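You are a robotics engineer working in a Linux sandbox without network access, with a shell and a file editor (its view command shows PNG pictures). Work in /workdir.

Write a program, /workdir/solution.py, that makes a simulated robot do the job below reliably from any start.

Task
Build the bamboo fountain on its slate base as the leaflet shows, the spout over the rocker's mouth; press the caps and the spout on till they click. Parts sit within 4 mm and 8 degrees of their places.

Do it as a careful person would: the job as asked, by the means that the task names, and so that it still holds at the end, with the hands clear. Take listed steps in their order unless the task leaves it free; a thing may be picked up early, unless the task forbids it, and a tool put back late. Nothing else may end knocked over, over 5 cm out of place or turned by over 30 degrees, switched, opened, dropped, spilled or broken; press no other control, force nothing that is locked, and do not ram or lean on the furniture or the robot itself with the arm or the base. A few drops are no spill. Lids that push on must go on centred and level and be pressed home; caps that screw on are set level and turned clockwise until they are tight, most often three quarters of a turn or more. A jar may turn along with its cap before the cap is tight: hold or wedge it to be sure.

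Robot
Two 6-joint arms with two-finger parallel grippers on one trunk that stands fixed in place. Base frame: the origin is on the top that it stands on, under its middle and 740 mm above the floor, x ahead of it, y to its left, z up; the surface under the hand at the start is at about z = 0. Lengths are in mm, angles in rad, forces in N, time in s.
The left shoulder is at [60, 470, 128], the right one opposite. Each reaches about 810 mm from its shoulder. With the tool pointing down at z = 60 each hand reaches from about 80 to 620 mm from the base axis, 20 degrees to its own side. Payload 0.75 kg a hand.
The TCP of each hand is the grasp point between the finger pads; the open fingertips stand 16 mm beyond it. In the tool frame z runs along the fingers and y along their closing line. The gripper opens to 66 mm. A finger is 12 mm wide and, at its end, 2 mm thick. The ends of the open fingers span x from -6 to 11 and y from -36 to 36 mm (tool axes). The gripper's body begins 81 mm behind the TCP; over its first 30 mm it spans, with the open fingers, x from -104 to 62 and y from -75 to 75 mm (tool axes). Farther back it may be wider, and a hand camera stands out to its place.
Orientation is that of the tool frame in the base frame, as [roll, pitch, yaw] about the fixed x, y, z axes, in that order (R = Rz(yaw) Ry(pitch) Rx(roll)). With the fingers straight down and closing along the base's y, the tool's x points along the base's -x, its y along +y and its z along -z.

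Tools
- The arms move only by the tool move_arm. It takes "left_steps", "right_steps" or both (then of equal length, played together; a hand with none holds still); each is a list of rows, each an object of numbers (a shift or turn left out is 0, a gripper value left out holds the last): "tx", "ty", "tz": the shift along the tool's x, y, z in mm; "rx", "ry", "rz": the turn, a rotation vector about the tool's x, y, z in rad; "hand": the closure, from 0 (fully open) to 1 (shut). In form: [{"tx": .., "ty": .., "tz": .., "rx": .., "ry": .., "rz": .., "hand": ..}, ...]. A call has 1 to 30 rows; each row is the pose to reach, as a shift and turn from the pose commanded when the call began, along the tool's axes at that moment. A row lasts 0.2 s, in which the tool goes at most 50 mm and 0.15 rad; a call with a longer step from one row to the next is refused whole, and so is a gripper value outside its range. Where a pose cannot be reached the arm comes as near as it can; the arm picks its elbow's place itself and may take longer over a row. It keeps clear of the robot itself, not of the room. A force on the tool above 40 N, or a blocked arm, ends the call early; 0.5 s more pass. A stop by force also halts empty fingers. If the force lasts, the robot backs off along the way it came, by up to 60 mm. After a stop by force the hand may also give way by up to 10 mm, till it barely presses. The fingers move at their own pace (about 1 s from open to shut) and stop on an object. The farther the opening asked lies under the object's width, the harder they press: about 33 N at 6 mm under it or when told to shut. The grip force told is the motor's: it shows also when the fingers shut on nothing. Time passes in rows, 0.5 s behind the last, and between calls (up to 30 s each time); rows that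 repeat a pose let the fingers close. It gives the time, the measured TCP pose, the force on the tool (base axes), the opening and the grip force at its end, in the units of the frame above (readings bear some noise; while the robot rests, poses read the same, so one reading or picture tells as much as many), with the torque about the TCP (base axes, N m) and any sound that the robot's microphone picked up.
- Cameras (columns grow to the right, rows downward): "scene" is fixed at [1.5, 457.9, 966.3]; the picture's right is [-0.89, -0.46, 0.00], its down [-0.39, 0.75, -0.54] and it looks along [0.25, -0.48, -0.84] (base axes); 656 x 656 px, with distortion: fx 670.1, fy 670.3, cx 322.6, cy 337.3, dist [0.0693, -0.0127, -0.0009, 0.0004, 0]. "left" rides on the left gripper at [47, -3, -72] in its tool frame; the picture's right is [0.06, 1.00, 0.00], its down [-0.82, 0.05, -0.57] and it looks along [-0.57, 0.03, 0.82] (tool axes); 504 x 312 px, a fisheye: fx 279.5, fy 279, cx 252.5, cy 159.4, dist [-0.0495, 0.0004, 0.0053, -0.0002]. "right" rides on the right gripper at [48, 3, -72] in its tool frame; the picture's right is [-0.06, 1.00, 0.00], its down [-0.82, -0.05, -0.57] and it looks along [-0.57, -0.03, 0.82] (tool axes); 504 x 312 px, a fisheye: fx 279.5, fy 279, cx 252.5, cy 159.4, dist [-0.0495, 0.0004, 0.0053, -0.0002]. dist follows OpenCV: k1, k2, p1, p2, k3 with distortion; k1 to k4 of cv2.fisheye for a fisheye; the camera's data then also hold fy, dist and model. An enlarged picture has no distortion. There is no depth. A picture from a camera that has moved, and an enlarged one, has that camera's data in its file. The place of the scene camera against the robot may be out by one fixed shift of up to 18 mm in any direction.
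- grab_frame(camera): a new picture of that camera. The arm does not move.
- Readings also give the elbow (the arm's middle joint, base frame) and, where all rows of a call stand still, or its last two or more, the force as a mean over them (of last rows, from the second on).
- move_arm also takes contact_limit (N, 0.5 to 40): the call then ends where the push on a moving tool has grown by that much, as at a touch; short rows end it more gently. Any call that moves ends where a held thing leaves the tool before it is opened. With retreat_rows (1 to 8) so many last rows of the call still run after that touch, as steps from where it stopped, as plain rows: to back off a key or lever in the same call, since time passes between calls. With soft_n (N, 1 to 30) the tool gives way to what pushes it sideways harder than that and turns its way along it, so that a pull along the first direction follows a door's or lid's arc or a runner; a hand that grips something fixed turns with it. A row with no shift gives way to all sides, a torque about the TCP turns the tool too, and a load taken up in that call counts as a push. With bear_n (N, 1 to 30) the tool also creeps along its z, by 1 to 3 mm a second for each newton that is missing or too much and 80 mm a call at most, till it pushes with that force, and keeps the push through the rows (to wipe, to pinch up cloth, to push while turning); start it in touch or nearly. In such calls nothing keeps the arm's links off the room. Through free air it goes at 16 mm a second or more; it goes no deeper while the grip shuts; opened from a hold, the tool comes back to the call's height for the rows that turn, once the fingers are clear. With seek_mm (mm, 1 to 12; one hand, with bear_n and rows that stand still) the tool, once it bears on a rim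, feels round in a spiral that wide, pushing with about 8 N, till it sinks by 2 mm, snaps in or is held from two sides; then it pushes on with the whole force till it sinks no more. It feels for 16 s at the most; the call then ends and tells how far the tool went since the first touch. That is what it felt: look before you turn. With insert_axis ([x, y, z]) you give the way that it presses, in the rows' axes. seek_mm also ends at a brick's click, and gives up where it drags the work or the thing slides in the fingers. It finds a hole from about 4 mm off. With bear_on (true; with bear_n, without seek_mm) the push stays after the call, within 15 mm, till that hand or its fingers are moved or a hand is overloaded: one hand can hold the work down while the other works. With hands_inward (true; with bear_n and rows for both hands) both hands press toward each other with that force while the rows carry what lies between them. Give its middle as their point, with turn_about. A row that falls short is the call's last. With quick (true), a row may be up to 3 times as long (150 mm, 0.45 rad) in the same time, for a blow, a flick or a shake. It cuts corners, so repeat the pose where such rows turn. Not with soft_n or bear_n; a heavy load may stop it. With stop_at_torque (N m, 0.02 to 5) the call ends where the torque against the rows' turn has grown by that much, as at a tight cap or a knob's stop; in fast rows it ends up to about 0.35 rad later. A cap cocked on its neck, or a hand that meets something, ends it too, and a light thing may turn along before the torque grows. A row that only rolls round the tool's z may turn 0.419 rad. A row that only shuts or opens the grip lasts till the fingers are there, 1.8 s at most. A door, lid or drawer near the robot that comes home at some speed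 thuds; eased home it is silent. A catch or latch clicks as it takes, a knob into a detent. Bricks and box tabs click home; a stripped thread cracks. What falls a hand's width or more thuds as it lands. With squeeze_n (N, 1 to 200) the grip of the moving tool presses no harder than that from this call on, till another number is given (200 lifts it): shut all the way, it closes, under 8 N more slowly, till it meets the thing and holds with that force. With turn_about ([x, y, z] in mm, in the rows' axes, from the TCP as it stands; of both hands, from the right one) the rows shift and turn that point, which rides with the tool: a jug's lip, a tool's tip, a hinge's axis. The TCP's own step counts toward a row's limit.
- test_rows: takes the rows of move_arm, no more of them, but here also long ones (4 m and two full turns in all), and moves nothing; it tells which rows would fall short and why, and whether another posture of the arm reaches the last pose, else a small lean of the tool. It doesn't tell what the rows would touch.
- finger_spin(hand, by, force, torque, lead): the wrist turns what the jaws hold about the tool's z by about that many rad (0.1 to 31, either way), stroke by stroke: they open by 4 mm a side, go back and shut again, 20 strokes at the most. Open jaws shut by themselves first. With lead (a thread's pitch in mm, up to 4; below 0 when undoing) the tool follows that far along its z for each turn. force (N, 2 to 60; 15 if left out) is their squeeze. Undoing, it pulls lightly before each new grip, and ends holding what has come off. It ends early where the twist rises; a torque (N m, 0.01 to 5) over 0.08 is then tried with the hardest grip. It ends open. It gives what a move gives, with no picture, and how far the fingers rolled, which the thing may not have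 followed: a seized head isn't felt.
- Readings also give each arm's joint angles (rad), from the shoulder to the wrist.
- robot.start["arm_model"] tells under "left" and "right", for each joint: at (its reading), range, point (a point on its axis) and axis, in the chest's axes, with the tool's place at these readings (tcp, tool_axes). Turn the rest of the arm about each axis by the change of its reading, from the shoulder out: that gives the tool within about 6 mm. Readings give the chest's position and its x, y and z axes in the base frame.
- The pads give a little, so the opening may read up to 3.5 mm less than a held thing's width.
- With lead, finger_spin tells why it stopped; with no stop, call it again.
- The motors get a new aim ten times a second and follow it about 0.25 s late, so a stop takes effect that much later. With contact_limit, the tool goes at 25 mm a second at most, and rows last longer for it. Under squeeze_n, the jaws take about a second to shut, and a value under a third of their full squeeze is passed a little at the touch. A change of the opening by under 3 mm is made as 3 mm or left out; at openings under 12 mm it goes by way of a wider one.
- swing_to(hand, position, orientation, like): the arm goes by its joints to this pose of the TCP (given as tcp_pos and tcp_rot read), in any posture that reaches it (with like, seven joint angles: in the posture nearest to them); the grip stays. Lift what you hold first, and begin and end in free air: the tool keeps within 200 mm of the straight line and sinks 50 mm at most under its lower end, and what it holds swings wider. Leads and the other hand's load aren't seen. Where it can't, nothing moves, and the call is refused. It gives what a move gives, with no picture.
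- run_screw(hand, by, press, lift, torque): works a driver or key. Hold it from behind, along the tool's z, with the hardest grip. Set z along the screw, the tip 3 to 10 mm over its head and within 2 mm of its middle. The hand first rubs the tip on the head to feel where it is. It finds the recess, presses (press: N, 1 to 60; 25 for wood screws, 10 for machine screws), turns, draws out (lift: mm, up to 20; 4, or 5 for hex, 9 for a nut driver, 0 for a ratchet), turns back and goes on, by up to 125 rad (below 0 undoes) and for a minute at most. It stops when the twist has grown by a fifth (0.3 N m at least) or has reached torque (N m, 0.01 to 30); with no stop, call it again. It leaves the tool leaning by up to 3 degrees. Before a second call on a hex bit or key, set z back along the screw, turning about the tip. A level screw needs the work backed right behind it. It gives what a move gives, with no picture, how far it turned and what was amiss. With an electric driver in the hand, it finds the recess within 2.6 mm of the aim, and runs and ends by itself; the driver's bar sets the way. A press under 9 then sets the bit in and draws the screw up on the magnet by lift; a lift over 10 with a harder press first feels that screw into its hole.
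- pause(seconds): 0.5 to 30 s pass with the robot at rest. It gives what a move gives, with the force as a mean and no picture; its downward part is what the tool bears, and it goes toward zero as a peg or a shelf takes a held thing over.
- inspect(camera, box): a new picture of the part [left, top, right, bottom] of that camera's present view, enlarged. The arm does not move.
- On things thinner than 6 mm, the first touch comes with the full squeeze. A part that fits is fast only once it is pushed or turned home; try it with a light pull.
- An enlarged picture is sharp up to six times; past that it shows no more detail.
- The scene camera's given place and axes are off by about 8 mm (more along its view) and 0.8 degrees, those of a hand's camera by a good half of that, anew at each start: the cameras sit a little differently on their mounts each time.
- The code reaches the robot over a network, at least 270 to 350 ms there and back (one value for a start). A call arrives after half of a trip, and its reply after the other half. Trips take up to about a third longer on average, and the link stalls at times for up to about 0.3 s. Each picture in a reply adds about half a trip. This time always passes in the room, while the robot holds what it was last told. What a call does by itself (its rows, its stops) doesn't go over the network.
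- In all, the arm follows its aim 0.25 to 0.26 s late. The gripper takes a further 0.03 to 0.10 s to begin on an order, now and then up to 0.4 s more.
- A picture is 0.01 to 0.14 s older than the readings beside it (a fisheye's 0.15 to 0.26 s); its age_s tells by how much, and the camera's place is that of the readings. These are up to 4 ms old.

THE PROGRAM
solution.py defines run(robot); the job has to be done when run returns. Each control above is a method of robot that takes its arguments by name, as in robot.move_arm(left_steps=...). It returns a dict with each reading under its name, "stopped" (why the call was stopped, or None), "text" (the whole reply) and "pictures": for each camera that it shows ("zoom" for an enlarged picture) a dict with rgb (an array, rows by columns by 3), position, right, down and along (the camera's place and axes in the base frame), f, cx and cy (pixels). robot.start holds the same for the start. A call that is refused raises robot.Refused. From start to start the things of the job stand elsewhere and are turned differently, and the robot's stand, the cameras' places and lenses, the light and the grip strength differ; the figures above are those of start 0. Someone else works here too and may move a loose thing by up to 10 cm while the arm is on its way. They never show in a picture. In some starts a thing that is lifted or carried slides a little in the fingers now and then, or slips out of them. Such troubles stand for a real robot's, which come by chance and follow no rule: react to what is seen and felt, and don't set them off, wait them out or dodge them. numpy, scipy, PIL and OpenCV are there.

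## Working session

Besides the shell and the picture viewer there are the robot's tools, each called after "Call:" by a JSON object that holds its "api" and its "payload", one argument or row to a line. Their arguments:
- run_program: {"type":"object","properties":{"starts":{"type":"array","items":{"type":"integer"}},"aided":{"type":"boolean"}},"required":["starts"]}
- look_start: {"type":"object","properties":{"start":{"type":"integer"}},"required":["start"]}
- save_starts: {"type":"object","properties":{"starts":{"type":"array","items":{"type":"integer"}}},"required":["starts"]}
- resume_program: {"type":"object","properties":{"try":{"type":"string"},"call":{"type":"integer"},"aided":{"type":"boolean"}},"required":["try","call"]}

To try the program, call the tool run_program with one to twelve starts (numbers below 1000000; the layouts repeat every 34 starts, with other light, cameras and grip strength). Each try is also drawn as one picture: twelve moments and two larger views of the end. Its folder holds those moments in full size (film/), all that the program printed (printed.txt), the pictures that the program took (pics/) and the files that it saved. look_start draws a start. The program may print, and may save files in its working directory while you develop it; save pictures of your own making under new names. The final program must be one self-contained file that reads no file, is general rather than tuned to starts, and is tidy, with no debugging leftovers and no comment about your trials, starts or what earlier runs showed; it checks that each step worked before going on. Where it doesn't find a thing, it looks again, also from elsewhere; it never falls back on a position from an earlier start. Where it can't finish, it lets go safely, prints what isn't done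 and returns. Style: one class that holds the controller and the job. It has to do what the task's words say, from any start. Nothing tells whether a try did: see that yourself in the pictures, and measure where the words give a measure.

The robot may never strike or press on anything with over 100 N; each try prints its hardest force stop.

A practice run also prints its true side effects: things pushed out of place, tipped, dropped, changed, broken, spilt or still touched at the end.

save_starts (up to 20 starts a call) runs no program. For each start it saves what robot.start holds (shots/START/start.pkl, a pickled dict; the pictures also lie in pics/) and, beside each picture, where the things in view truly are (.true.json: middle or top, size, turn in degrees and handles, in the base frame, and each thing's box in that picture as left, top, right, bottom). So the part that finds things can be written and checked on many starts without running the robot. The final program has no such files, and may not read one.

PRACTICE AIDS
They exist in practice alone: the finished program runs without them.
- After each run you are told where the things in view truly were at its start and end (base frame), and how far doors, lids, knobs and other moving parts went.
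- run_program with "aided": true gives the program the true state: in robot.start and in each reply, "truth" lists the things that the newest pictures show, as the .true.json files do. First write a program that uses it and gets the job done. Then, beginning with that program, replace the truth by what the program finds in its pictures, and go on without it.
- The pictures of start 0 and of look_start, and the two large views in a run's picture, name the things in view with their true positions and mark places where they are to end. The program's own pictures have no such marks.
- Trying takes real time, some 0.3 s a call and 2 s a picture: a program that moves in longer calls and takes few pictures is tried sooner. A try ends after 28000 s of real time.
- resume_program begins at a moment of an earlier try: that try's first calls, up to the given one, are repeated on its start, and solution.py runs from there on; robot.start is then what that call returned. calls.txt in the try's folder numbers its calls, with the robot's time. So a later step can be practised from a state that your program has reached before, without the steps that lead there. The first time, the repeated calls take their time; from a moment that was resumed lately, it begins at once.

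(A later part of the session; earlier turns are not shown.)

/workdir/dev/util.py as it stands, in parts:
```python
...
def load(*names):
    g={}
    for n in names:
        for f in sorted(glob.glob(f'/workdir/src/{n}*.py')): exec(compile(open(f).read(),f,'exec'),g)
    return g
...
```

Call:
{"api": "run_program", "payload": {
  "starts": [20,21,22,23,24,25,26,27,28,29,30,31],
  "aided": false
}}

```text
start 20: the program ran to its end; ended at 1487 s after 817 calls; force stops 0; side effects: none; picture: runs/022_start20/film.png
truly, at the start (base frame, mm): catch bowl middle [324.0, -374.0, 15.0], turned 132.0 degrees; knocking stone middle [412.0, -382.0, 18.0], turned -136.0 degrees; forked post middle [191.0, 285.0, 14.0], turned 83.0 degrees; forked post middle [500.0, 81.0, 14.0], turned 94.0 degrees; bamboo rocker middle [156.0, -296.0, 15.0], turned 107.0 degrees; bamboo column middle [445.0, -464.0, 50.0], turned -137.0 degrees; corded collar middle [447.0, -300.0, 7.0], turned 103.0 degrees; short cane middle [381.0, 307.0, 33.0], turned -74.0 degrees; medium cane middle [308.0, 182.0, 48.0], turned -95.0 degrees; long cane middle [304.0, 136.0, 57.0], turned -95.0 degrees; longest cane middle [312.0, 228.0, 66.0], turned -95.0 degrees; fence rail middle [554.0, 206.0, 6.0], turned -180.0 degrees; post cap middle [411.0, -534.0, 11.0], turned -103.0 degrees; post cap middle [303.0, -504.0, 11.0], turned -49.0 degrees; bamboo spout middle [182.0, -79.0, 12.0], turned 120.0 degrees; bamboo holder middle [341.0, 156.0, 11.0], turned -95.0 degrees
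truly, at the end (base frame, mm): catch bowl middle [351.0, -42.0, 30.0], turned 130.0 degrees; knocking stone middle [351.0, -222.0, 33.0], turned -121.0 degrees; forked post middle [314.0, -125.0, 59.0], turned 90.0 degrees; forked post middle [387.0, -125.0, 59.0], turned 90.0 degrees; bamboo rocker middle [351.0, -137.0, 90.0], turned -90.0 degrees; bamboo column middle [406.0, -53.0, 72.0], turned -83.0 degrees; corded collar middle [407.0, -54.0, 129.0], turned 99.0 degrees; short cane middle [412.0, -237.0, 39.0], turned 138.0 degrees; medium cane middle [412.0, -212.0, 48.0], turned 127.0 degrees; long cane middle [413.0, -186.0, 57.0], turned -134.0 degrees; longest cane middle [412.0, -160.0, 66.0], turned 19.0 degrees; fence rail middle [413.0, -198.0, 53.0], turned 90.0 degrees; post cap middle [315.0, -125.0, 114.0], turned -51.0 degrees; post cap middle [387.0, -125.0, 113.0], turned -36.0 degrees; bamboo spout middle [386.0, -54.0, 157.0], turned -90.0 degrees; bamboo holder middle [341.0, 156.0, 11.0], turned -95.0 degrees
The fountain is built.

start 21: the program ran to its end; ended at 1746 s after 891 calls; force stops 0; side effects: none; picture: runs/022_start21/film.png
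truly, at the start (base frame, mm): catch bowl middle [237.0, -164.0, 15.0], turned -43.0 degrees; knocking stone middle [321.0, -325.0, 18.0], turned -16.0 degrees; forked post middle [356.0, 510.0, 14.0], turned -43.0 degrees; forked post middle [158.0, 132.0, 14.0], turned -105.0 degrees; bamboo rocker middle [550.0, -327.0, 15.0], turned 28.0 degrees; bamboo column middle [218.0, -385.0, 50.0], turned -128.0 degrees; corded collar middle [367.0, -147.0, 7.0], turned 50.0 degrees; short cane middle [190.0, 387.0, 33.0], turned 10.0 degrees; medium cane middle [290.0, 373.0, 48.0], turned -91.0 degrees; long cane middle [289.0, 327.0, 57.0], turned -91.0 degrees; longest cane middle [291.0, 419.0, 66.0], turned -91.0 degrees; fence rail middle [155.0, 309.0, 6.0], turned 138.0 degrees; post cap middle [468.0, -139.0, 11.0], turned 82.0 degrees; post cap middle [194.0, -318.0, 11.0], turned 39.0 degrees; bamboo spout middle [481.0, 306.0, 12.0], turned 48.0 degrees; slate base middle [357.0, 80.0, 80.0], turned -90.0 degrees
truly, at the end (base frame, mm): catch bowl middle [351.0, 157.0, 30.0], turned 15.0 degrees; knocking stone middle [350.0, -23.0, 33.0], turned -36.0 degrees; forked post middle [315.0, 75.0, 59.0], turned 90.0 degrees; forked post middle [387.0, 75.0, 59.0], turned 90.0 degrees; bamboo rocker middle [351.0, 63.0, 90.0], turned -91.0 degrees; bamboo column middle [406.0, 147.0, 72.0], turned 9.0 degrees; corded collar middle [407.0, 146.0, 129.0], turned 129.0 degrees; short cane middle [412.0, -38.0, 39.0], turned 176.0 degrees; medium cane middle [412.0, -12.0, 48.0], turned 151.0 degrees; long cane middle [412.0, 14.0, 57.0], turned -119.0 degrees; longest cane middle [412.0, 40.0, 66.0], turned -124.0 degrees; fence rail middle [413.0, 0.0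, 53.0], turned -90.0 degrees; post cap middle [387.0, 75.0, 113.0], turned -38.0 degrees; post cap middle [315.0, 75.0, 113.0], turned -43.0 degrees; bamboo spout middle [386.0, 146.0, 157.0], turned -91.0 degrees; bamboo holder middle [324.0, 349.0, 11.0], turned -91.0 degrees
Setback: the fingers missed the collar
The fountain is built.

start 22: the program ran to its end; ended at 1366 s after 799 calls; force stops 0; side effects: none; picture: runs/022_start22/film.png
truly, at the start (base frame, mm): catch bowl middle [219.0, -90.0, 15.0], turned 81.0 degrees; knocking stone middle [321.0, -52.0, 18.0], turned 11.0 degrees; forked post middle [381.0, 580.0, 14.0], turned 23.0 degrees; forked post middle [192.0, 34.0, 14.0], turned 4.0 degrees; bamboo rocker middle [490.0, -160.0, 15.0], turned -166.0 degrees; bamboo column middle [396.0, -342.0, 50.0], turned 8.0 degrees; corded collar middle [306.0, -266.0, 7.0], turned -101.0 degrees; short cane middle [483.0, 474.0, 33.0], turned 21.0 degrees; medium cane middle [253.0, 440.0, 48.0], turned -92.0 degrees; long cane middle [252.0, 394.0, 57.0], turned -92.0 degrees; longest cane middle [254.0, 486.0, 66.0], turned -92.0 degrees; fence rail middle [567.0, 455.0, 6.0], turned -18.0 degrees; post cap middle [217.0, -222.0, 11.0], turned 15.0 degrees; post cap middle [424.0, -286.0, 11.0], turned 71.0 degrees; bamboo spout middle [446.0, 374.0, 12.0], turned -32.0 degrees; slate base middle [357.0, 130.0, 80.0], turned -90.0 degrees
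truly, at the end (base frame, mm): catch bowl middle [349.0, 208.0, 30.0], turned 166.0 degrees; knocking stone middle [350.0, 27.0, 33.0], turned -8.0 degrees; forked post middle [315.0, 125.0, 59.0], turned 90.0 degrees; forked post middle [387.0, 124.0, 59.0], turned 90.0 degrees; bamboo rocker middle [349.0, 112.0, 90.0], turned -91.0 degrees; bamboo column middle [406.0, 196.0, 72.0], turned 116.0 degrees; corded collar middle [407.0, 195.0, 129.0], turned -79.0 degrees; short cane middle [412.0, 12.0, 39.0], turned -25.0 degrees; medium cane middle [412.0, 38.0, 48.0], turned 163.0 degrees; long cane middle [412.0, 64.0, 57.0], turned 168.0 degrees; longest cane middle [412.0, 90.0, 66.0], turned 171.0 degrees; fence rail middle [413.0, 50.0, 53.0], turned -90.0 degrees; post cap middle [387.0, 124.0, 113.0], turned 70.0 degrees; post cap middle [315.0, 125.0, 113.0], turned 147.0 degrees; bamboo spout middle [386.0, 196.0, 157.0], turned -90.0 degrees; bamboo holder middle [287.0, 416.0, 11.0], turned -92.0 degrees
The fountain is built.

start 23: the program ran to its end; ended at 1500 s after 845 calls; force stops 0; side effects: none; picture: runs/022_start23/film.png
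truly, at the start (base frame, mm): catch bowl middle [378.0, -95.0, 15.0], turned -166.0 degrees; knocking stone middle [237.0, -121.0, 18.0], turned -98.0 degrees; forked post middle [499.0, 421.0, 14.0], turned 143.0 degrees; forked post middle [401.0, 571.0, 14.0], turned 29.0 degrees; bamboo rocker middle [524.0, -220.0, 15.0], turned 166.0 degrees; bamboo column middle [114.0, -260.0, 50.0], turned 24.0 degrees; corded collar middle [171.0, -5.0, 7.0], turned 179.0 degrees; short cane middle [189.0, 273.0, 33.0], turned -4.0 degrees; medium cane middle [235.0, 443.0, 48.0], turned -90.0 degrees; long cane middle [235.0, 397.0, 57.0], turned -90.0 degrees; longest cane middle [238.0, 483.0, 66.0], turned -95.0 degrees; fence rail middle [146.0, 294.0, 6.0], turned 97.0 degrees; post cap middle [132.0, -84.0, 11.0], turned 23.0 degrees; post cap middle [299.0, -79.0, 11.0], turned -108.0 degrees; bamboo spout middle [393.0, 375.0, 12.0], turned 8.0 degrees; bamboo holder middle [270.0, 420.0, 11.0], turned -90.0 degrees
truly, at the end (base frame, mm): catch bowl middle [301.0, 207.0, 30.0], turned -122.0 degrees; knocking stone middle [301.0, 28.0, 33.0], turned -132.0 degrees; forked post middle [337.0, 124.0, 59.0], turned 90.0 degrees; forked post middle [265.0, 124.0, 59.0], turned 90.0 degrees; bamboo rocker middle [301.0, 112.0, 90.0], turned -90.0 degrees; bamboo column middle [356.0, 195.0, 72.0], turned 138.0 degrees; corded collar middle [356.0, 195.0, 129.0], turned -148.0 degrees; short cane middle [362.0, 12.0, 39.0], turned -42.0 degrees; medium cane middle [362.0, 38.0, 48.0], turned -66.0 degrees; long cane middle [362.0, 64.0, 57.0], turned -165.0 degrees; longest cane middle [362.0, 90.0, 66.0], turned -75.0 degrees; fence rail middle [361.0,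 51.0, 53.0], turned 90.0 degrees; post cap middle [265.0, 124.0, 113.0], turned 82.0 degrees; post cap middle [337.0, 124.0, 113.0], turned -96.0 degrees; bamboo spout middle [336.0, 196.0, 157.0], turned -90.0 degrees; bamboo holder middle [270.0, 420.0, 11.0], turned -90.0 degrees
The fountain is built.

start 24: the program ran to its end; ended at 1440 s after 772 calls; force stops 0; side effects: none; picture: runs/022_start24/film.png
truly, at the start (base frame, mm): catch bowl middle [526.0, -78.0, 15.0], turned 76.0 degrees; knocking stone middle [259.0, -274.0, 18.0], turned -147.0 degrees; forked post middle [201.0, 189.0, 14.0], turned -19.0 degrees; forked post middle [445.0, 453.0, 14.0], turned 118.0 degrees; bamboo rocker middle [425.0, -380.0, 15.0], turned -18.0 degrees; bamboo column middle [300.0, -168.0, 50.0], turned -109.0 degrees; corded collar middle [437.0, -147.0, 7.0], turned -163.0 degrees; short cane middle [202.0, -40.0, 33.0], turned 2.0 degrees; medium cane middle [258.0, 389.0, 48.0], turned -80.0 degrees; long cane middle [266.0, 343.0, 57.0], turned -80.0 degrees; longest cane middle [251.0, 434.0, 66.0], turned -80.0 degrees; fence rail middle [557.0, 332.0, 6.0], turned -77.0 degrees; post cap middle [82.0, -137.0, 11.0], turned -33.0 degrees; post cap middle [364.0, -225.0, 11.0], turned 103.0 degrees; bamboo spout middle [524.0, 218.0, 12.0], turned 80.0 degrees; bamboo holder middle [297.0, 372.0, 11.0], turned -80.0 degrees
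truly, at the end (base frame, mm): catch bowl middle [350.0, 159.0, 30.0], turned 56.0 degrees; knocking stone middle [351.0, -22.0, 33.0], turned -38.0 degrees; forked post middle [386.0, 75.0, 59.0], turned 91.0 degrees; forked post middle [315.0, 74.0, 59.0], turned 90.0 degrees; bamboo rocker middle [352.0, 62.0, 90.0], turned -90.0 degrees; bamboo column middle [407.0, 145.0, 72.0], turned -111.0 degrees; corded collar middle [406.0, 146.0, 129.0], turned -94.0 degrees; short cane middle [412.0, -38.0, 39.0], turned 2.0 degrees; medium cane middle [413.0, -12.0, 48.0], turned -73.0 degrees; long cane middle [412.0, 14.0, 57.0], turned -105.0 degrees; longest cane middle [412.0, 39.0, 66.0], turned -136.0 degrees; fence rail middle [413.0, 0.0, 53.0], turned -90.0 degrees; post cap middle [315.0, 74.0, 113.0], turned 34.0 degrees; post cap middle [386.0, 75.0, 113.0], turned -104.0 degrees; bamboo spout middle [386.0, 146.0, 157.0], turned -91.0 degrees; bamboo holder middle [297.0, 372.0, 11.0], turned -80.0 degrees
The fountain is built.

start 25: the program ran to its end; ended at 1697 s after 897 calls; force stops 0; side effects: none; picture: runs/022_start25/film.png
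truly, at the start (base frame, mm): catch bowl middle [494.0, 66.0, 15.0], turned -79.0 degrees; knocking stone middle [285.0, -130.0, 18.0], turned 114.0 degrees; forked post middle [179.0, 165.0, 14.0], turned 114.0 degrees; forked post middle [166.0, 67.0, 14.0], turned 74.0 degrees; bamboo rocker middle [453.0, -319.0, 15.0], turned -10.0 degrees; bamboo column middle [374.0, -115.0, 50.0], turned 112.0 degrees; corded collar middle [310.0, -216.0, 7.0], turned -10.0 degrees; short cane middle [353.0, 266.0, 33.0], turned -49.0 degrees; medium cane middle [357.0, 425.0, 48.0], turned -77.0 degrees; long cane middle [368.0, 381.0, 57.0], turned -77.0 degrees; longest cane middle [347.0, 470.0, 66.0], turned -77.0 degrees; fence rail middle [145.0, 286.0, 6.0], turned -67.0 degrees; post cap middle [296.0, -415.0, 11.0], turned -129.0 degrees; post cap middle [204.0, -231.0, 11.0], turned 32.0 degrees; bamboo spout middle [248.0, 458.0, 12.0], turned 178.0 degrees; slate base middle [357.0, 80.0, 80.0], turned -90.0 degrees
truly, at the end (base frame, mm): catch bowl middle [351.0, 159.0, 30.0], turned -40.0 degrees; knocking stone middle [350.0, -23.0, 33.0], turned 64.0 degrees; forked post middle [315.0, 75.0, 59.0], turned 90.0 degrees; forked post middle [386.0, 75.0, 59.0], turned -90.0 degrees; bamboo rocker middle [352.0, 63.0, 90.0], turned -90.0 degrees; bamboo column middle [407.0, 146.0, 72.0], turned 139.0 degrees; corded collar middle [406.0, 147.0, 129.0], turned -123.0 degrees; short cane middle [413.0, -38.0, 39.0], turned -72.0 degrees; medium cane middle [412.0, -12.0, 48.0], turned -58.0 degrees; long cane middle [412.0, 14.0, 57.0], turned -92.0 degrees; longest cane middle [412.0, 40.0, 66.0], turned -149.0 degrees; fence rail middle [413.0,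 0.0, 53.0], turned -90.0 degrees; post cap middle [315.0, 75.0, 113.0], turned -69.0 degrees; post cap middle [386.0, 75.0, 113.0], turned -170.0 degrees; bamboo spout middle [386.0, 146.0, 157.0], turned -89.0 degrees; bamboo holder middle [397.0, 411.0, 11.0], turned -77.0 degrees
The fountain is built.

start 26: the program ran to its end; ended at 1687 s after 886 calls; force stops 0; side effects: none; picture: runs/022_start26/film.png
truly, at the start (base frame, mm): catch bowl middle [306.0, -367.0, 15.0], turned 31.0 degrees; knocking stone middle [83.0, -180.0, 18.0], turned 44.0 degrees; forked post middle [233.0, 338.0, 14.0], turned -101.0 degrees; forked post middle [230.0, -101.0, 14.0], turned 155.0 degrees; bamboo rocker middle [546.0, -497.0, 15.0], turned -162.0 degrees; bamboo column middle [53.0, -269.0, 50.0], turned -85.0 degrees; corded collar middle [222.0, -189.0, 7.0], turned -140.0 degrees; short cane middle [154.0, 2.0, 33.0], turned 152.0 degrees; medium cane middle [276.0, 190.0, 48.0], turned -83.0 degrees; long cane middle [281.0, 144.0, 57.0], turned -83.0 degrees; longest cane middle [270.0, 236.0, 66.0], turned -83.0 degrees; fence rail middle [473.0, 134.0, 6.0], turned -53.0 degrees; post cap middle [205.0, -452.0, 11.0], turned -50.0 degrees; post cap middle [309.0, -450.0, 11.0], turned 150.0 degrees; bamboo spout middle [573.0, 141.0, 12.0], turned 176.0 degrees; bamboo holder middle [313.0, 171.0, 11.0], turned -83.0 degrees
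truly, at the end (base frame, mm): catch bowl middle [351.0, -41.0, 30.0], turned 48.0 degrees; knocking stone middle [351.0, -222.0, 33.0], turned -2.0 degrees; forked post middle [315.0, -124.0, 59.0], turned 90.0 degrees; forked post middle [386.0, -125.0, 59.0], turned 90.0 degrees; bamboo rocker middle [351.0, -137.0, 90.0], turned -90.0 degrees; bamboo column middle [406.0, -53.0, 72.0], turned -116.0 degrees; corded collar middle [406.0, -54.0, 129.0], turned -136.0 degrees; short cane middle [413.0, -237.0, 39.0], turned 100.0 degrees; medium cane middle [413.0, -212.0, 48.0], turned 114.0 degrees; long cane middle [413.0, -186.0, 57.0], turned -108.0 degrees; longest cane middle [413.0, -160.0, 66.0], turned 167.0 degrees; fence rail middle [413.0, -198.0, 53.0], turned -90.0 degrees; post cap middle [314.0, -124.0, 114.0], turned 7.0 degrees; post cap middle [386.0, -124.0, 114.0], turned 156.0 degrees; bamboo spout middle [386.0, -54.0, 157.0], turned -90.0 degrees; bamboo holder middle [313.0, 171.0, 11.0], turned -83.0 degrees
Setback: the fingers missed the rail
Setback: the post has shifted in the fingers
The fountain is built.

start 27: the program ran to its end; ended at 1460 s after 805 calls; force stops 0; side effects: none; picture: runs/022_start27/film.png
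truly, at the start (base frame, mm): catch bowl middle [450.0, -43.0, 15.0], turned -110.0 degrees; knocking stone middle [310.0, -427.0, 18.0], turned -100.0 degrees; forked post middle [158.0, 170.0, 14.0], turned 140.0 degrees; forked post middle [457.0, 271.0, 14.0], turned -138.0 degrees; bamboo rocker middle [332.0, -201.0, 15.0], turned 65.0 degrees; bamboo column middle [201.0, -264.0, 50.0], turned 61.0 degrees; corded collar middle [58.0, -281.0, 7.0], turned 63.0 degrees; short cane middle [305.0, 505.0, 33.0], turned 22.0 degrees; medium cane middle [205.0, 360.0, 48.0], turned -85.0 degrees; long cane middle [209.0, 314.0, 57.0], turned -85.0 degrees; longest cane middle [201.0, 406.0, 66.0], turned -85.0 degrees; fence rail middle [376.0, 403.0, 6.0], turned -71.0 degrees; post cap middle [122.0, -71.0, 11.0], turned -170.0 degrees; post cap middle [283.0, -348.0, 11.0], turned 67.0 degrees; bamboo spout middle [463.0, 107.0, 12.0], turned -67.0 degrees; slate base middle [307.0, 80.0, 80.0], turned -90.0 degrees
truly, at the end (base frame, mm): catch bowl middle [301.0, 159.0, 30.0], turned -141.0 degrees; knocking stone middle [301.0, -22.0, 33.0], turned -101.0 degrees; forked post middle [337.0, 74.0, 59.0], turned 90.0 degrees; forked post middle [264.0, 75.0, 59.0], turned 89.0 degrees; bamboo rocker middle [300.0, 62.0, 90.0], turned -90.0 degrees; bamboo column middle [356.0, 145.0, 72.0], turned -64.0 degrees; corded collar middle [356.0, 146.0, 129.0], turned -66.0 degrees; short cane middle [362.0, -38.0, 39.0], turned -53.0 degrees; medium cane middle [362.0, -12.0, 48.0], turned -60.0 degrees; long cane middle [362.0, 14.0, 57.0], turned -90.0 degrees; longest cane middle [362.0, 40.0, 66.0], turned -68.0 degrees; fence rail middle [362.0,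 1.0, 53.0], turned -90.0 degrees; post cap middle [337.0, 74.0, 113.0], turned -144.0 degrees; post cap middle [264.0, 75.0, 113.0], turned 62.0 degrees; bamboo spout middle [336.0, 146.0, 157.0], turned -90.0 degrees; bamboo holder middle [241.0, 340.0, 11.0], turned -85.0 degrees
The fountain is built.

start 28: the program ran to its end; ended at 1617 s after 873 calls; force stops 0; side effects: none; picture: runs/022_start28/film.png
truly, at the start (base frame, mm): catch bowl middle [288.0, -186.0, 15.0], turned 174.0 degrees; knocking stone middle [389.0, -109.0, 18.0], turned -150.0 degrees; forked post middle [200.0, 501.0, 14.0], turned 41.0 degrees; forked post middle [172.0, 86.0, 14.0], turned 109.0 degrees; bamboo rocker middle [519.0, -332.0, 15.0], turned -173.0 degrees; bamboo column middle [85.0, 2.0, 50.0], turned 73.0 degrees; corded collar middle [98.0, -87.0, 7.0], turned 36.0 degrees; short cane middle [484.0, 126.0, 33.0], turned 114.0 degrees; medium cane middle [318.0, 415.0, 48.0], turned -95.0 degrees; long cane middle [313.0, 369.0, 57.0], turned -95.0 degrees; longest cane middle [322.0, 461.0, 66.0], turned -95.0 degrees; fence rail middle [470.0, 293.0, 6.0], turned -100.0 degrees; post cap middle [279.0, -369.0, 11.0], turned -73.0 degrees; post cap middle [161.0, -19.0, 11.0], turned 137.0 degrees; bamboo spout middle [83.0, 199.0, 12.0], turned 4.0 degrees; slate base middle [357.0, 80.0, 80.0], turned -90.0 degrees
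truly, at the end (base frame, mm): catch bowl middle [350.0, 159.0, 30.0], turned 60.0 degrees; knocking stone middle [350.0, -23.0, 33.0], turned -172.0 degrees; forked post middle [314.0, 75.0, 59.0], turned 89.0 degrees; forked post middle [387.0, 75.0, 59.0], turned 90.0 degrees; bamboo rocker middle [351.0, 62.0, 90.0], turned -91.0 degrees; bamboo column middle [406.0, 145.0, 72.0], turned 148.0 degrees; corded collar middle [406.0, 145.0, 129.0], turned 79.0 degrees; short cane middle [412.0, -38.0, 39.0], turned -171.0 degrees; medium cane middle [412.0, -12.0, 48.0], turned 163.0 degrees; long cane middle [412.0, 14.0, 57.0], turned -116.0 degrees; longest cane middle [412.0, 40.0, 66.0], turned -130.0 degrees; fence rail middle [412.0, 0.0, 53.0], turned -90.0 degrees; post cap middle [314.0, 75.0, 113.0], turned -58.0 degrees; post cap middle [387.0, 75.0, 113.0], turned 143.0 degrees; bamboo spout middle [386.0, 146.0, 157.0], turned -90.0 degrees; bamboo holder middle [350.0, 389.0, 11.0], turned -95.0 degrees
Setback: no free way for the right arm
The fountain is built.

start 29: the program ran to its end; ended at 1982 s after 1163 calls; force stops 0; side effects: none; picture: runs/022_start29/film.png
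truly, at the start (base frame, mm): catch bowl middle [129.0, -109.0, 15.0], turned -124.0 degrees; knocking stone middle [230.0, -159.0, 18.0], turned -71.0 degrees; forked post middle [98.0, 323.0, 14.0], turned -94.0 degrees; forked post middle [56.0, 167.0, 14.0], turned 86.0 degrees; bamboo rocker middle [452.0, -229.0, 15.0], turned 94.0 degrees; bamboo column middle [329.0, -242.0, 50.0], turned 105.0 degrees; corded collar middle [341.0, -157.0, 7.0], turned -177.0 degrees; short cane middle [484.0, 240.0, 33.0], turned -57.0 degrees; medium cane middle [217.0, 341.0, 48.0], turned -93.0 degrees; long cane middle [214.0, 295.0, 57.0], turned -93.0 degrees; longest cane middle [219.0, 387.0, 66.0], turned -93.0 degrees; fence rail middle [393.0, 264.0, 6.0], turned -26.0 degrees; post cap middle [323.0, -334.0, 11.0], turned 101.0 degrees; post cap middle [53.0, -127.0, 11.0], turned -82.0 degrees; bamboo spout middle [433.0, 480.0, 12.0], turned 103.0 degrees; slate base middle [307.0, 30.0, 80.0], turned -90.0 degrees
truly, at the end (base frame, mm): catch bowl middle [300.0, 107.0, 30.0], turned -5.0 degrees; knocking stone middle [300.0, -73.0, 33.0], turned -87.0 degrees; forked post middle [264.0, 25.0, 59.0], turned 90.0 degrees; forked post middle [337.0, 24.0, 59.0], turned 90.0 degrees; bamboo rocker middle [301.0, 13.0, 90.0], turned -91.0 degrees; bamboo column middle [357.0, 96.0, 72.0], turned -120.0 degrees; corded collar middle [357.0, 96.0, 129.0], turned -133.0 degrees; short cane middle [362.0, -88.0, 39.0], turned -75.0 degrees; medium cane middle [362.0, -62.0, 48.0], turned -75.0 degrees; long cane middle [362.0, -36.0, 57.0], turned -105.0 degrees; longest cane middle [362.0, -10.0, 66.0], turned -130.0 degrees; fence rail middle [363.0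, -49.0, 53.0], turned -90.0 degrees; post cap middle [264.0, 25.0, 113.0], turned 137.0 degrees; post cap middle [337.0, 24.0, 113.0], turned -38.0 degrees; bamboo spout middle [336.0, 96.0, 157.0], turned -90.0 degrees; bamboo holder middle [250.0, 316.0, 11.0], turned -93.0 degrees
Setback: the left arm stopped: stopped in row 7 (left hand): the held thing left the tool; the commanded pose is now the measured one
Setback: the left arm stopped: stopped in row 7 (left hand): the held thing left the tool; the commanded pose is now the measured one
Setback: the post has shifted in the fingers
Setback: the rocker has shifted in the fingers
The fountain is built.

start 30: the program ran to its end; ended at 1339 s after 774 calls; force stops 0; side effects: none; picture: runs/022_start30/film.png
truly, at the start (base frame, mm): catch bowl middle [518.0, -188.0, 15.0], turned 121.0 degrees; knocking stone middle [385.0, -253.0, 18.0], turned 103.0 degrees; forked post middle [529.0, 311.0, 14.0], turned -51.0 degrees; forked post middle [171.0, 180.0, 14.0], turned 23.0 degrees; bamboo rocker middle [510.0, -438.0, 15.0], turned -88.0 degrees; bamboo column middle [56.0, -293.0, 50.0], turned 34.0 degrees; corded collar middle [169.0, -48.0, 7.0], turned 63.0 degrees; short cane middle [351.0, 173.0, 33.0], turned -167.0 degrees; medium cane middle [309.0, 334.0, 48.0], turned -94.0 degrees; long cane middle [306.0, 288.0, 57.0], turned -94.0 degrees; longest cane middle [312.0, 380.0, 66.0], turned -94.0 degrees; fence rail middle [122.0, 297.0, 6.0], turned -33.0 degrees; post cap middle [182.0, -267.0, 11.0], turned -5.0 degrees; post cap middle [319.0, -309.0, 11.0], turned 167.0 degrees; bamboo spout middle [506.0, -74.0, 12.0], turned -152.0 degrees; slate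 base middle [357.0, -20.0, 80.0], turned -90.0 degrees
truly, at the end (base frame, mm): catch bowl middle [350.0, 58.0, 30.0], turned 105.0 degrees; knocking stone middle [349.0, -122.0, 33.0], turned 91.0 degrees; forked post middle [314.0, -25.0, 59.0], turned 89.0 degrees; forked post middle [387.0, -25.0, 59.0], turned 90.0 degrees; bamboo rocker middle [351.0, -37.0, 90.0], turned -90.0 degrees; bamboo column middle [406.0, 47.0, 72.0], turned -163.0 degrees; corded collar middle [406.0, 45.0, 129.0], turned 117.0 degrees; short cane middle [412.0, -138.0, 39.0], turned -86.0 degrees; medium cane middle [412.0, -112.0, 48.0], turned 71.0 degrees; long cane middle [412.0, -86.0, 57.0], turned -122.0 degrees; longest cane middle [412.0, -60.0, 66.0], turned -132.0 degrees; fence rail middle [412.0, -99.0, 53.0], turned 90.0 degrees; post cap middle [314.0, -25.0, 113.0], turned 0.0 degrees; post cap middle [387.0, -25.0, 113.0], turned -109.0 degrees; bamboo spout middle [386.0, 46.0, 157.0], turned -91.0 degrees; bamboo holder middle [343.0, 308.0, 11.0], turned -94.0 degrees
The fountain is built.

start 31: the program ran to its end; ended at 1670 s after 860 calls; force stops 0; side effects: none; picture: runs/022_start31/film.png
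truly, at the start (base frame, mm): catch bowl middle [207.0, -165.0, 15.0], turned -129.0 degrees; knocking stone middle [165.0, -55.0, 18.0], turned -35.0 degrees; forked post middle [233.0, 157.0, 14.0], turned -172.0 degrees; forked post middle [189.0, 278.0, 14.0], turned 44.0 degrees; bamboo rocker middle [400.0, -232.0, 15.0], turned -5.0 degrees; bamboo column middle [281.0, -395.0, 50.0], turned 6.0 degrees; corded collar middle [358.0, -135.0, 7.0], turned -155.0 degrees; short cane middle [169.0, 55.0, 33.0], turned -24.0 degrees; medium cane middle [345.0, 446.0, 48.0], turned -105.0 degrees; long cane middle [333.0, 401.0, 57.0], turned -105.0 degrees; longest cane middle [356.0, 490.0, 66.0], turned -105.0 degrees; fence rail middle [475.0, 274.0, 6.0], turned -7.0 degrees; post cap middle [220.0, 16.0, 11.0], turned 6.0 degrees; post cap middle [201.0, -250.0, 11.0], turned 2.0 degrees; bamboo spout middle [576.0, 417.0, 12.0], turned 43.0 degrees; slate base middle [357.0, 80.0, 80.0], turned -90.0 degrees
truly, at the end (base frame, mm): catch bowl middle [351.0, 157.0, 30.0], turned -74.0 degrees; knocking stone middle [350.0, -22.0, 33.0], turned -78.0 degrees; forked post middle [387.0, 75.0, 59.0], turned 90.0 degrees; forked post middle [315.0, 75.0, 59.0], turned 90.0 degrees; bamboo rocker middle [352.0, 62.0, 90.0], turned -90.0 degrees; bamboo column middle [407.0, 146.0, 72.0], turned 155.0 degrees; corded collar middle [406.0, 146.0, 129.0], turned -142.0 degrees; short cane middle [412.0, -38.0, 39.0], turned -98.0 degrees; medium cane middle [412.0, -12.0, 48.0], turned 160.0 degrees; long cane middle [412.0, 14.0, 57.0], turned -123.0 degrees; longest cane middle [412.0, 40.0, 66.0], turned -178.0 degrees; fence rail middle [413.0, 1.0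, 53.0], turned -90.0 degrees; post cap middle [387.0, 75.0, 113.0], turned 35.0 degrees; post cap middle [315.0, 75.0, 113.0], turned -89.0 degrees; bamboo spout middle [386.0, 146.0, 157.0], turned -91.0 degrees; bamboo holder middle [373.0, 414.0, 11.0], turned -105.0 degrees
The fountain is built.
```

```bash
cd /workdir; cp solution.py tmp/solution_022.py; ls runs/022_start29 runs/022_start29/film; head -5 runs/022_start29/calls.txt | cut -c1-250; for s in $(seq 20 31); do echo -n "$s snaps: "; grep -ci "snap\|click" runs/022_start$s/calls.txt; done; grep -i "thud" runs/022_start*/calls.txt | cut -c1-200 | head
```

```text
runs/022_start29:
calls.txt
film
film.png
pics
printed.txt
solution.py

runs/022_start29/film:
00_0s.png
01_69s.png
02_114s.png
03_187s.png
04_275s.png
05_471s.png
06_654s.png
07_952s.png
08_1115s.png
09_1382s.png
10_1615s.png
11_1982s.png
1 1.3 s move_arm
2 2.4 s swing_to
3 4.0 s move_arm
4 5.1 s swing_to
5 10.0 s move_arm
20 snaps: 0
21 snaps: 0
22 snaps: 0
23 snaps: 0
24 snaps: 0
25 snaps: 0
26 snaps: 0
27 snaps: 0
28 snaps: 0
29 snaps: 0
30 snaps: 0
31 snaps: 0
```

View /workdir/runs/022_start29/film.png

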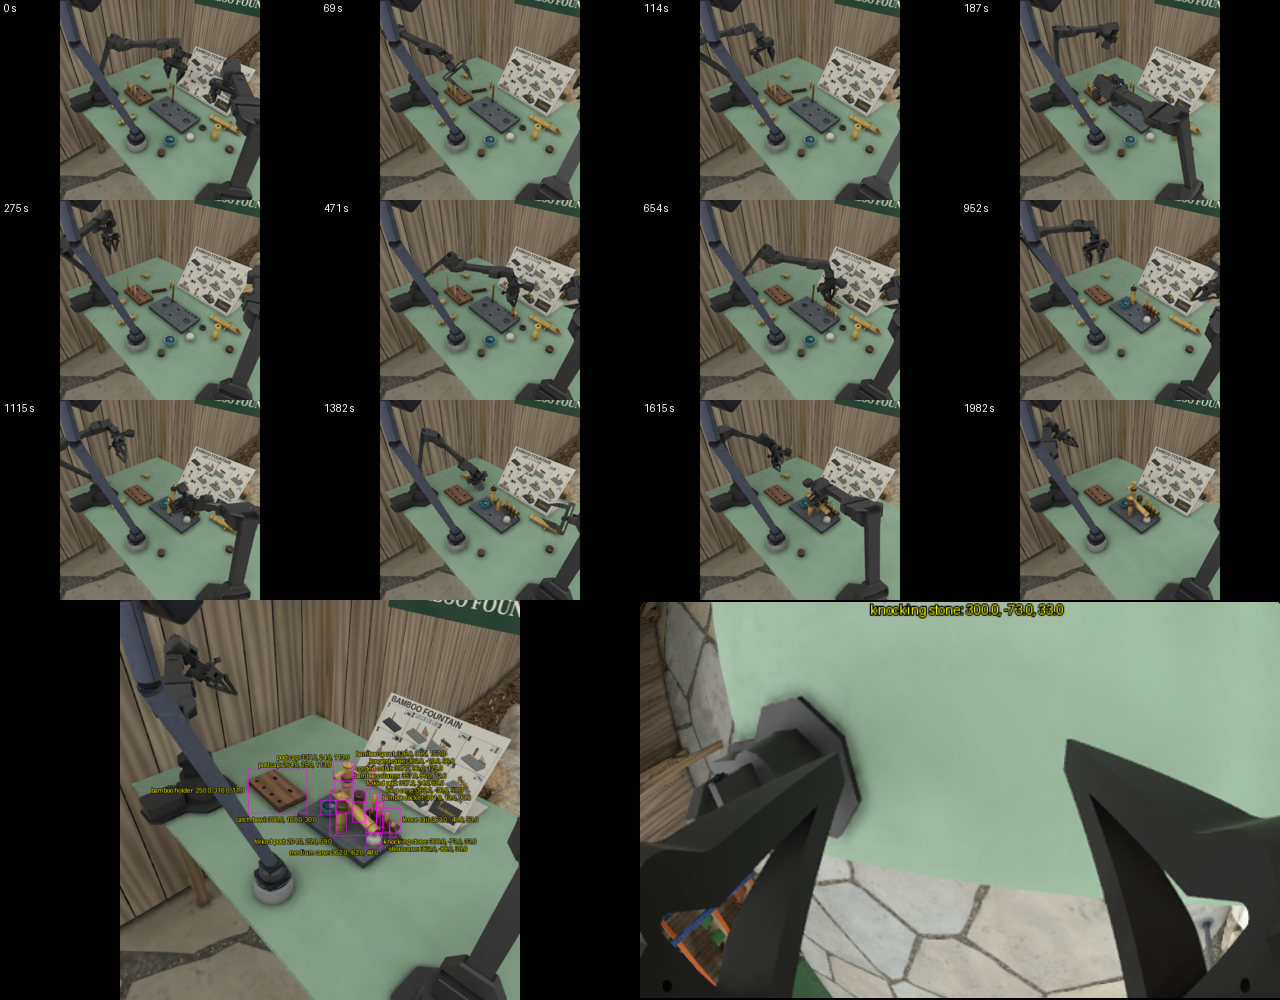

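```bash
cd /workdir && python - <<'E'
import glob,cv2,numpy as np,json
ims=[]
for s in range(20,32):
    fs=sorted(glob.glob(f'runs/022_start{s}/pics/*.png'))
    pick=None
    for f in fs[::-1][:12]:
        j=json.load(open(f[:-4]+'.json'))
        pos=j.get('position') or j.get('camera',{}).get('position')
        if pos and pos[2]>800: pick=f;break
    im=cv2.imread(pick) if pick else cv2.imread(sorted(glob.glob(f'runs/022_start{s}/film/*'))[-1])
    im=cv2.resize(im,(400,400),interpolation=cv2.INTER_AREA)
    cv2.putText(im,str(s),(5,22),0,0.8,(255,255,255),2); ims.append(im); print(s,pick,len(fs))
cv2.imwrite('tmp/a.png',np.vstack([np.hstack(ims[i:i+4]) for i in (0,4,8)]))
E
```

```text
20 runs/022_start20/pics/866_zoom.png 349
21 runs/022_start21/pics/946_zoom.png 378
22 None 339
23 runs/022_start23/pics/897_zoom.png 365
24 None 328
25 runs/022_start25/pics/949_zoom.png 373
26 runs/022_start26/pics/941_zoom.png 376
27 None 345
28 runs/022_start28/pics/920_zoom.png 383
29 None 435
30 runs/022_start30/pics/825_zoom.png 335
31 runs/022_start31/pics/910_zoom.png 373
```

View /workdir/tmp/a.png

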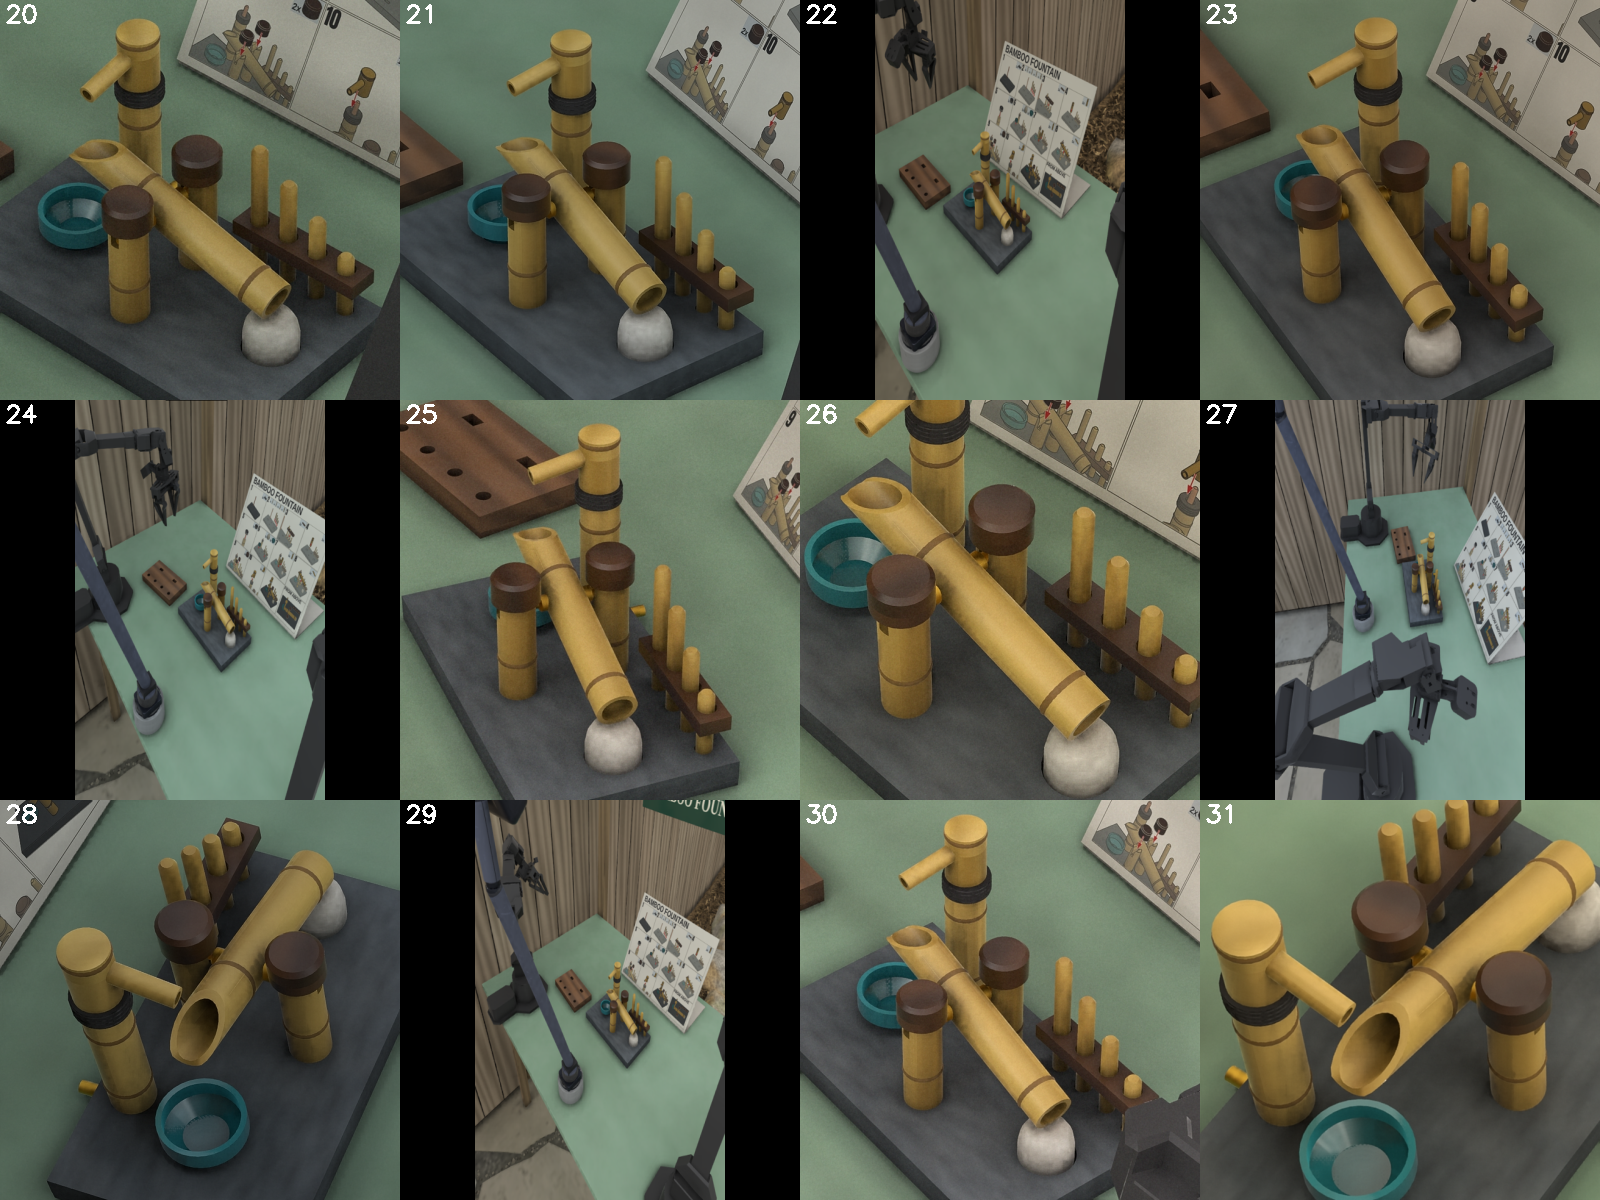

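```bash
cd /workdir && cat runs/022_start21/pics/946_zoom.json | head -c 900; echo; python - <<'E'
import glob,cv2,numpy as np,json
def near(s,p,r=260):
    out=[]
    for f in sorted(glob.glob(f'runs/022_start{s}/pics/*zoom.png'),key=lambda f:int(f.split('/')[-1].split('_')[0])):
        j=json.load(open(f[:-4]+'.json')); j=j.get('camera',j) if isinstance(j.get('camera'),dict) else j
        c=np.array(j['position']); a=np.array(j['along']); d=np.array(p)-c
        off=np.linalg.norm(d-a*(d@a))
        if np.linalg.norm(d)<r and off<60: out.append(f.split('/')[-1])
    return out
print(near(21,[367,-147,7])); print(near(26,[473,134,6]))
E
```

```text
{"position": [-800.5, -1530.4, 1434.3], "right": [0.7965, -0.6046, 0.0], "down": [-0.3447, -0.4541, -0.8216], "along": [0.4967, 0.6544, -0.5701], "f": 5328.4, "cx": 370.7, "cy": 404.8, "age_s": 0.077}
['490_zoom.png', '494_zoom.png']
['310_zoom.png']
```

```bash
cd /workdir && ls runs/022_start21/pics | grep png | sort -n | awk -F_ '$1>=488 && $1<=560' | tr '\n' ' '; echo; ls runs/022_start26/pics | grep png | sort -n | awk -F_ '$1>=305 && $1<=400' | tr '\n' ' '; python - <<'E'
import glob,cv2,numpy as np
rows=[]
for s,lo in ((21,488),(26,308)):
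    fs=sorted(glob.glob(f'runs/022_start{s}/pics/*.png'),key=lambda f:int(f.split('/')[-1].split('_')[0]))
    fs=[f for f in fs if int(f.split('/')[-1].split('_')[0])>=lo][:18]
    ims=[]
    for f in fs:
        im=cv2.resize(cv2.imread(f),(260,260),interpolation=cv2.INTER_AREA); cv2.putText(im,f'{s}:'+f.split('/')[-1][:3],(4,18),0,0.6,(255,255,255),2); ims.append(im)
    rows+=[np.hstack(ims[i:i+6]) for i in (0,6,12)]
cv2.imwrite('tmp/a.png',np.vstack(rows))
E
```

```text
489_zoom.png 490_zoom.png 491_zoom.png 492_zoom.png 493_zoom.png 494_zoom.png 495_zoom.png 498_zoom.png 503_zoom.png 506_zoom.png 510_zoom.png 511_zoom.png 512_zoom.png 513_zoom.png 524_zoom.png 525_zoom.png 527_zoom.png 531_zoom.png 532_zoom.png 533_zoom.png 540_zoom.png 541_zoom.png 542_zoom.png 547_zoom.png 548_zoom.png 549_zoom.png 553_zoom.png 554_zoom.png 555_zoom.png 556_zoom.png 
305_zoom.png 306_zoom.png 307_zoom.png 309_zoom.png 310_zoom.png 311_zoom.png 312_zoom.png 319_zoom.png 320_zoom.png 321_zoom.png 323_zoom.png 324_zoom.png 325_zoom.png 333_zoom.png 334_zoom.png 335_zoom.png 339_zoom.png 340_zoom.png 341_zoom.png 351_zoom.png 352_zoom.png 353_zoom.png 354_zoom.png 355_zoom.png 358_zoom.png 364_zoom.png 366_zoom.png 369_zoom.png 370_zoom.png 371_zoom.png 378_zoom.png 379_zoom.png 380_zoom.png 383_zoom.png 384_zoom.png 385_zoom.png 
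```

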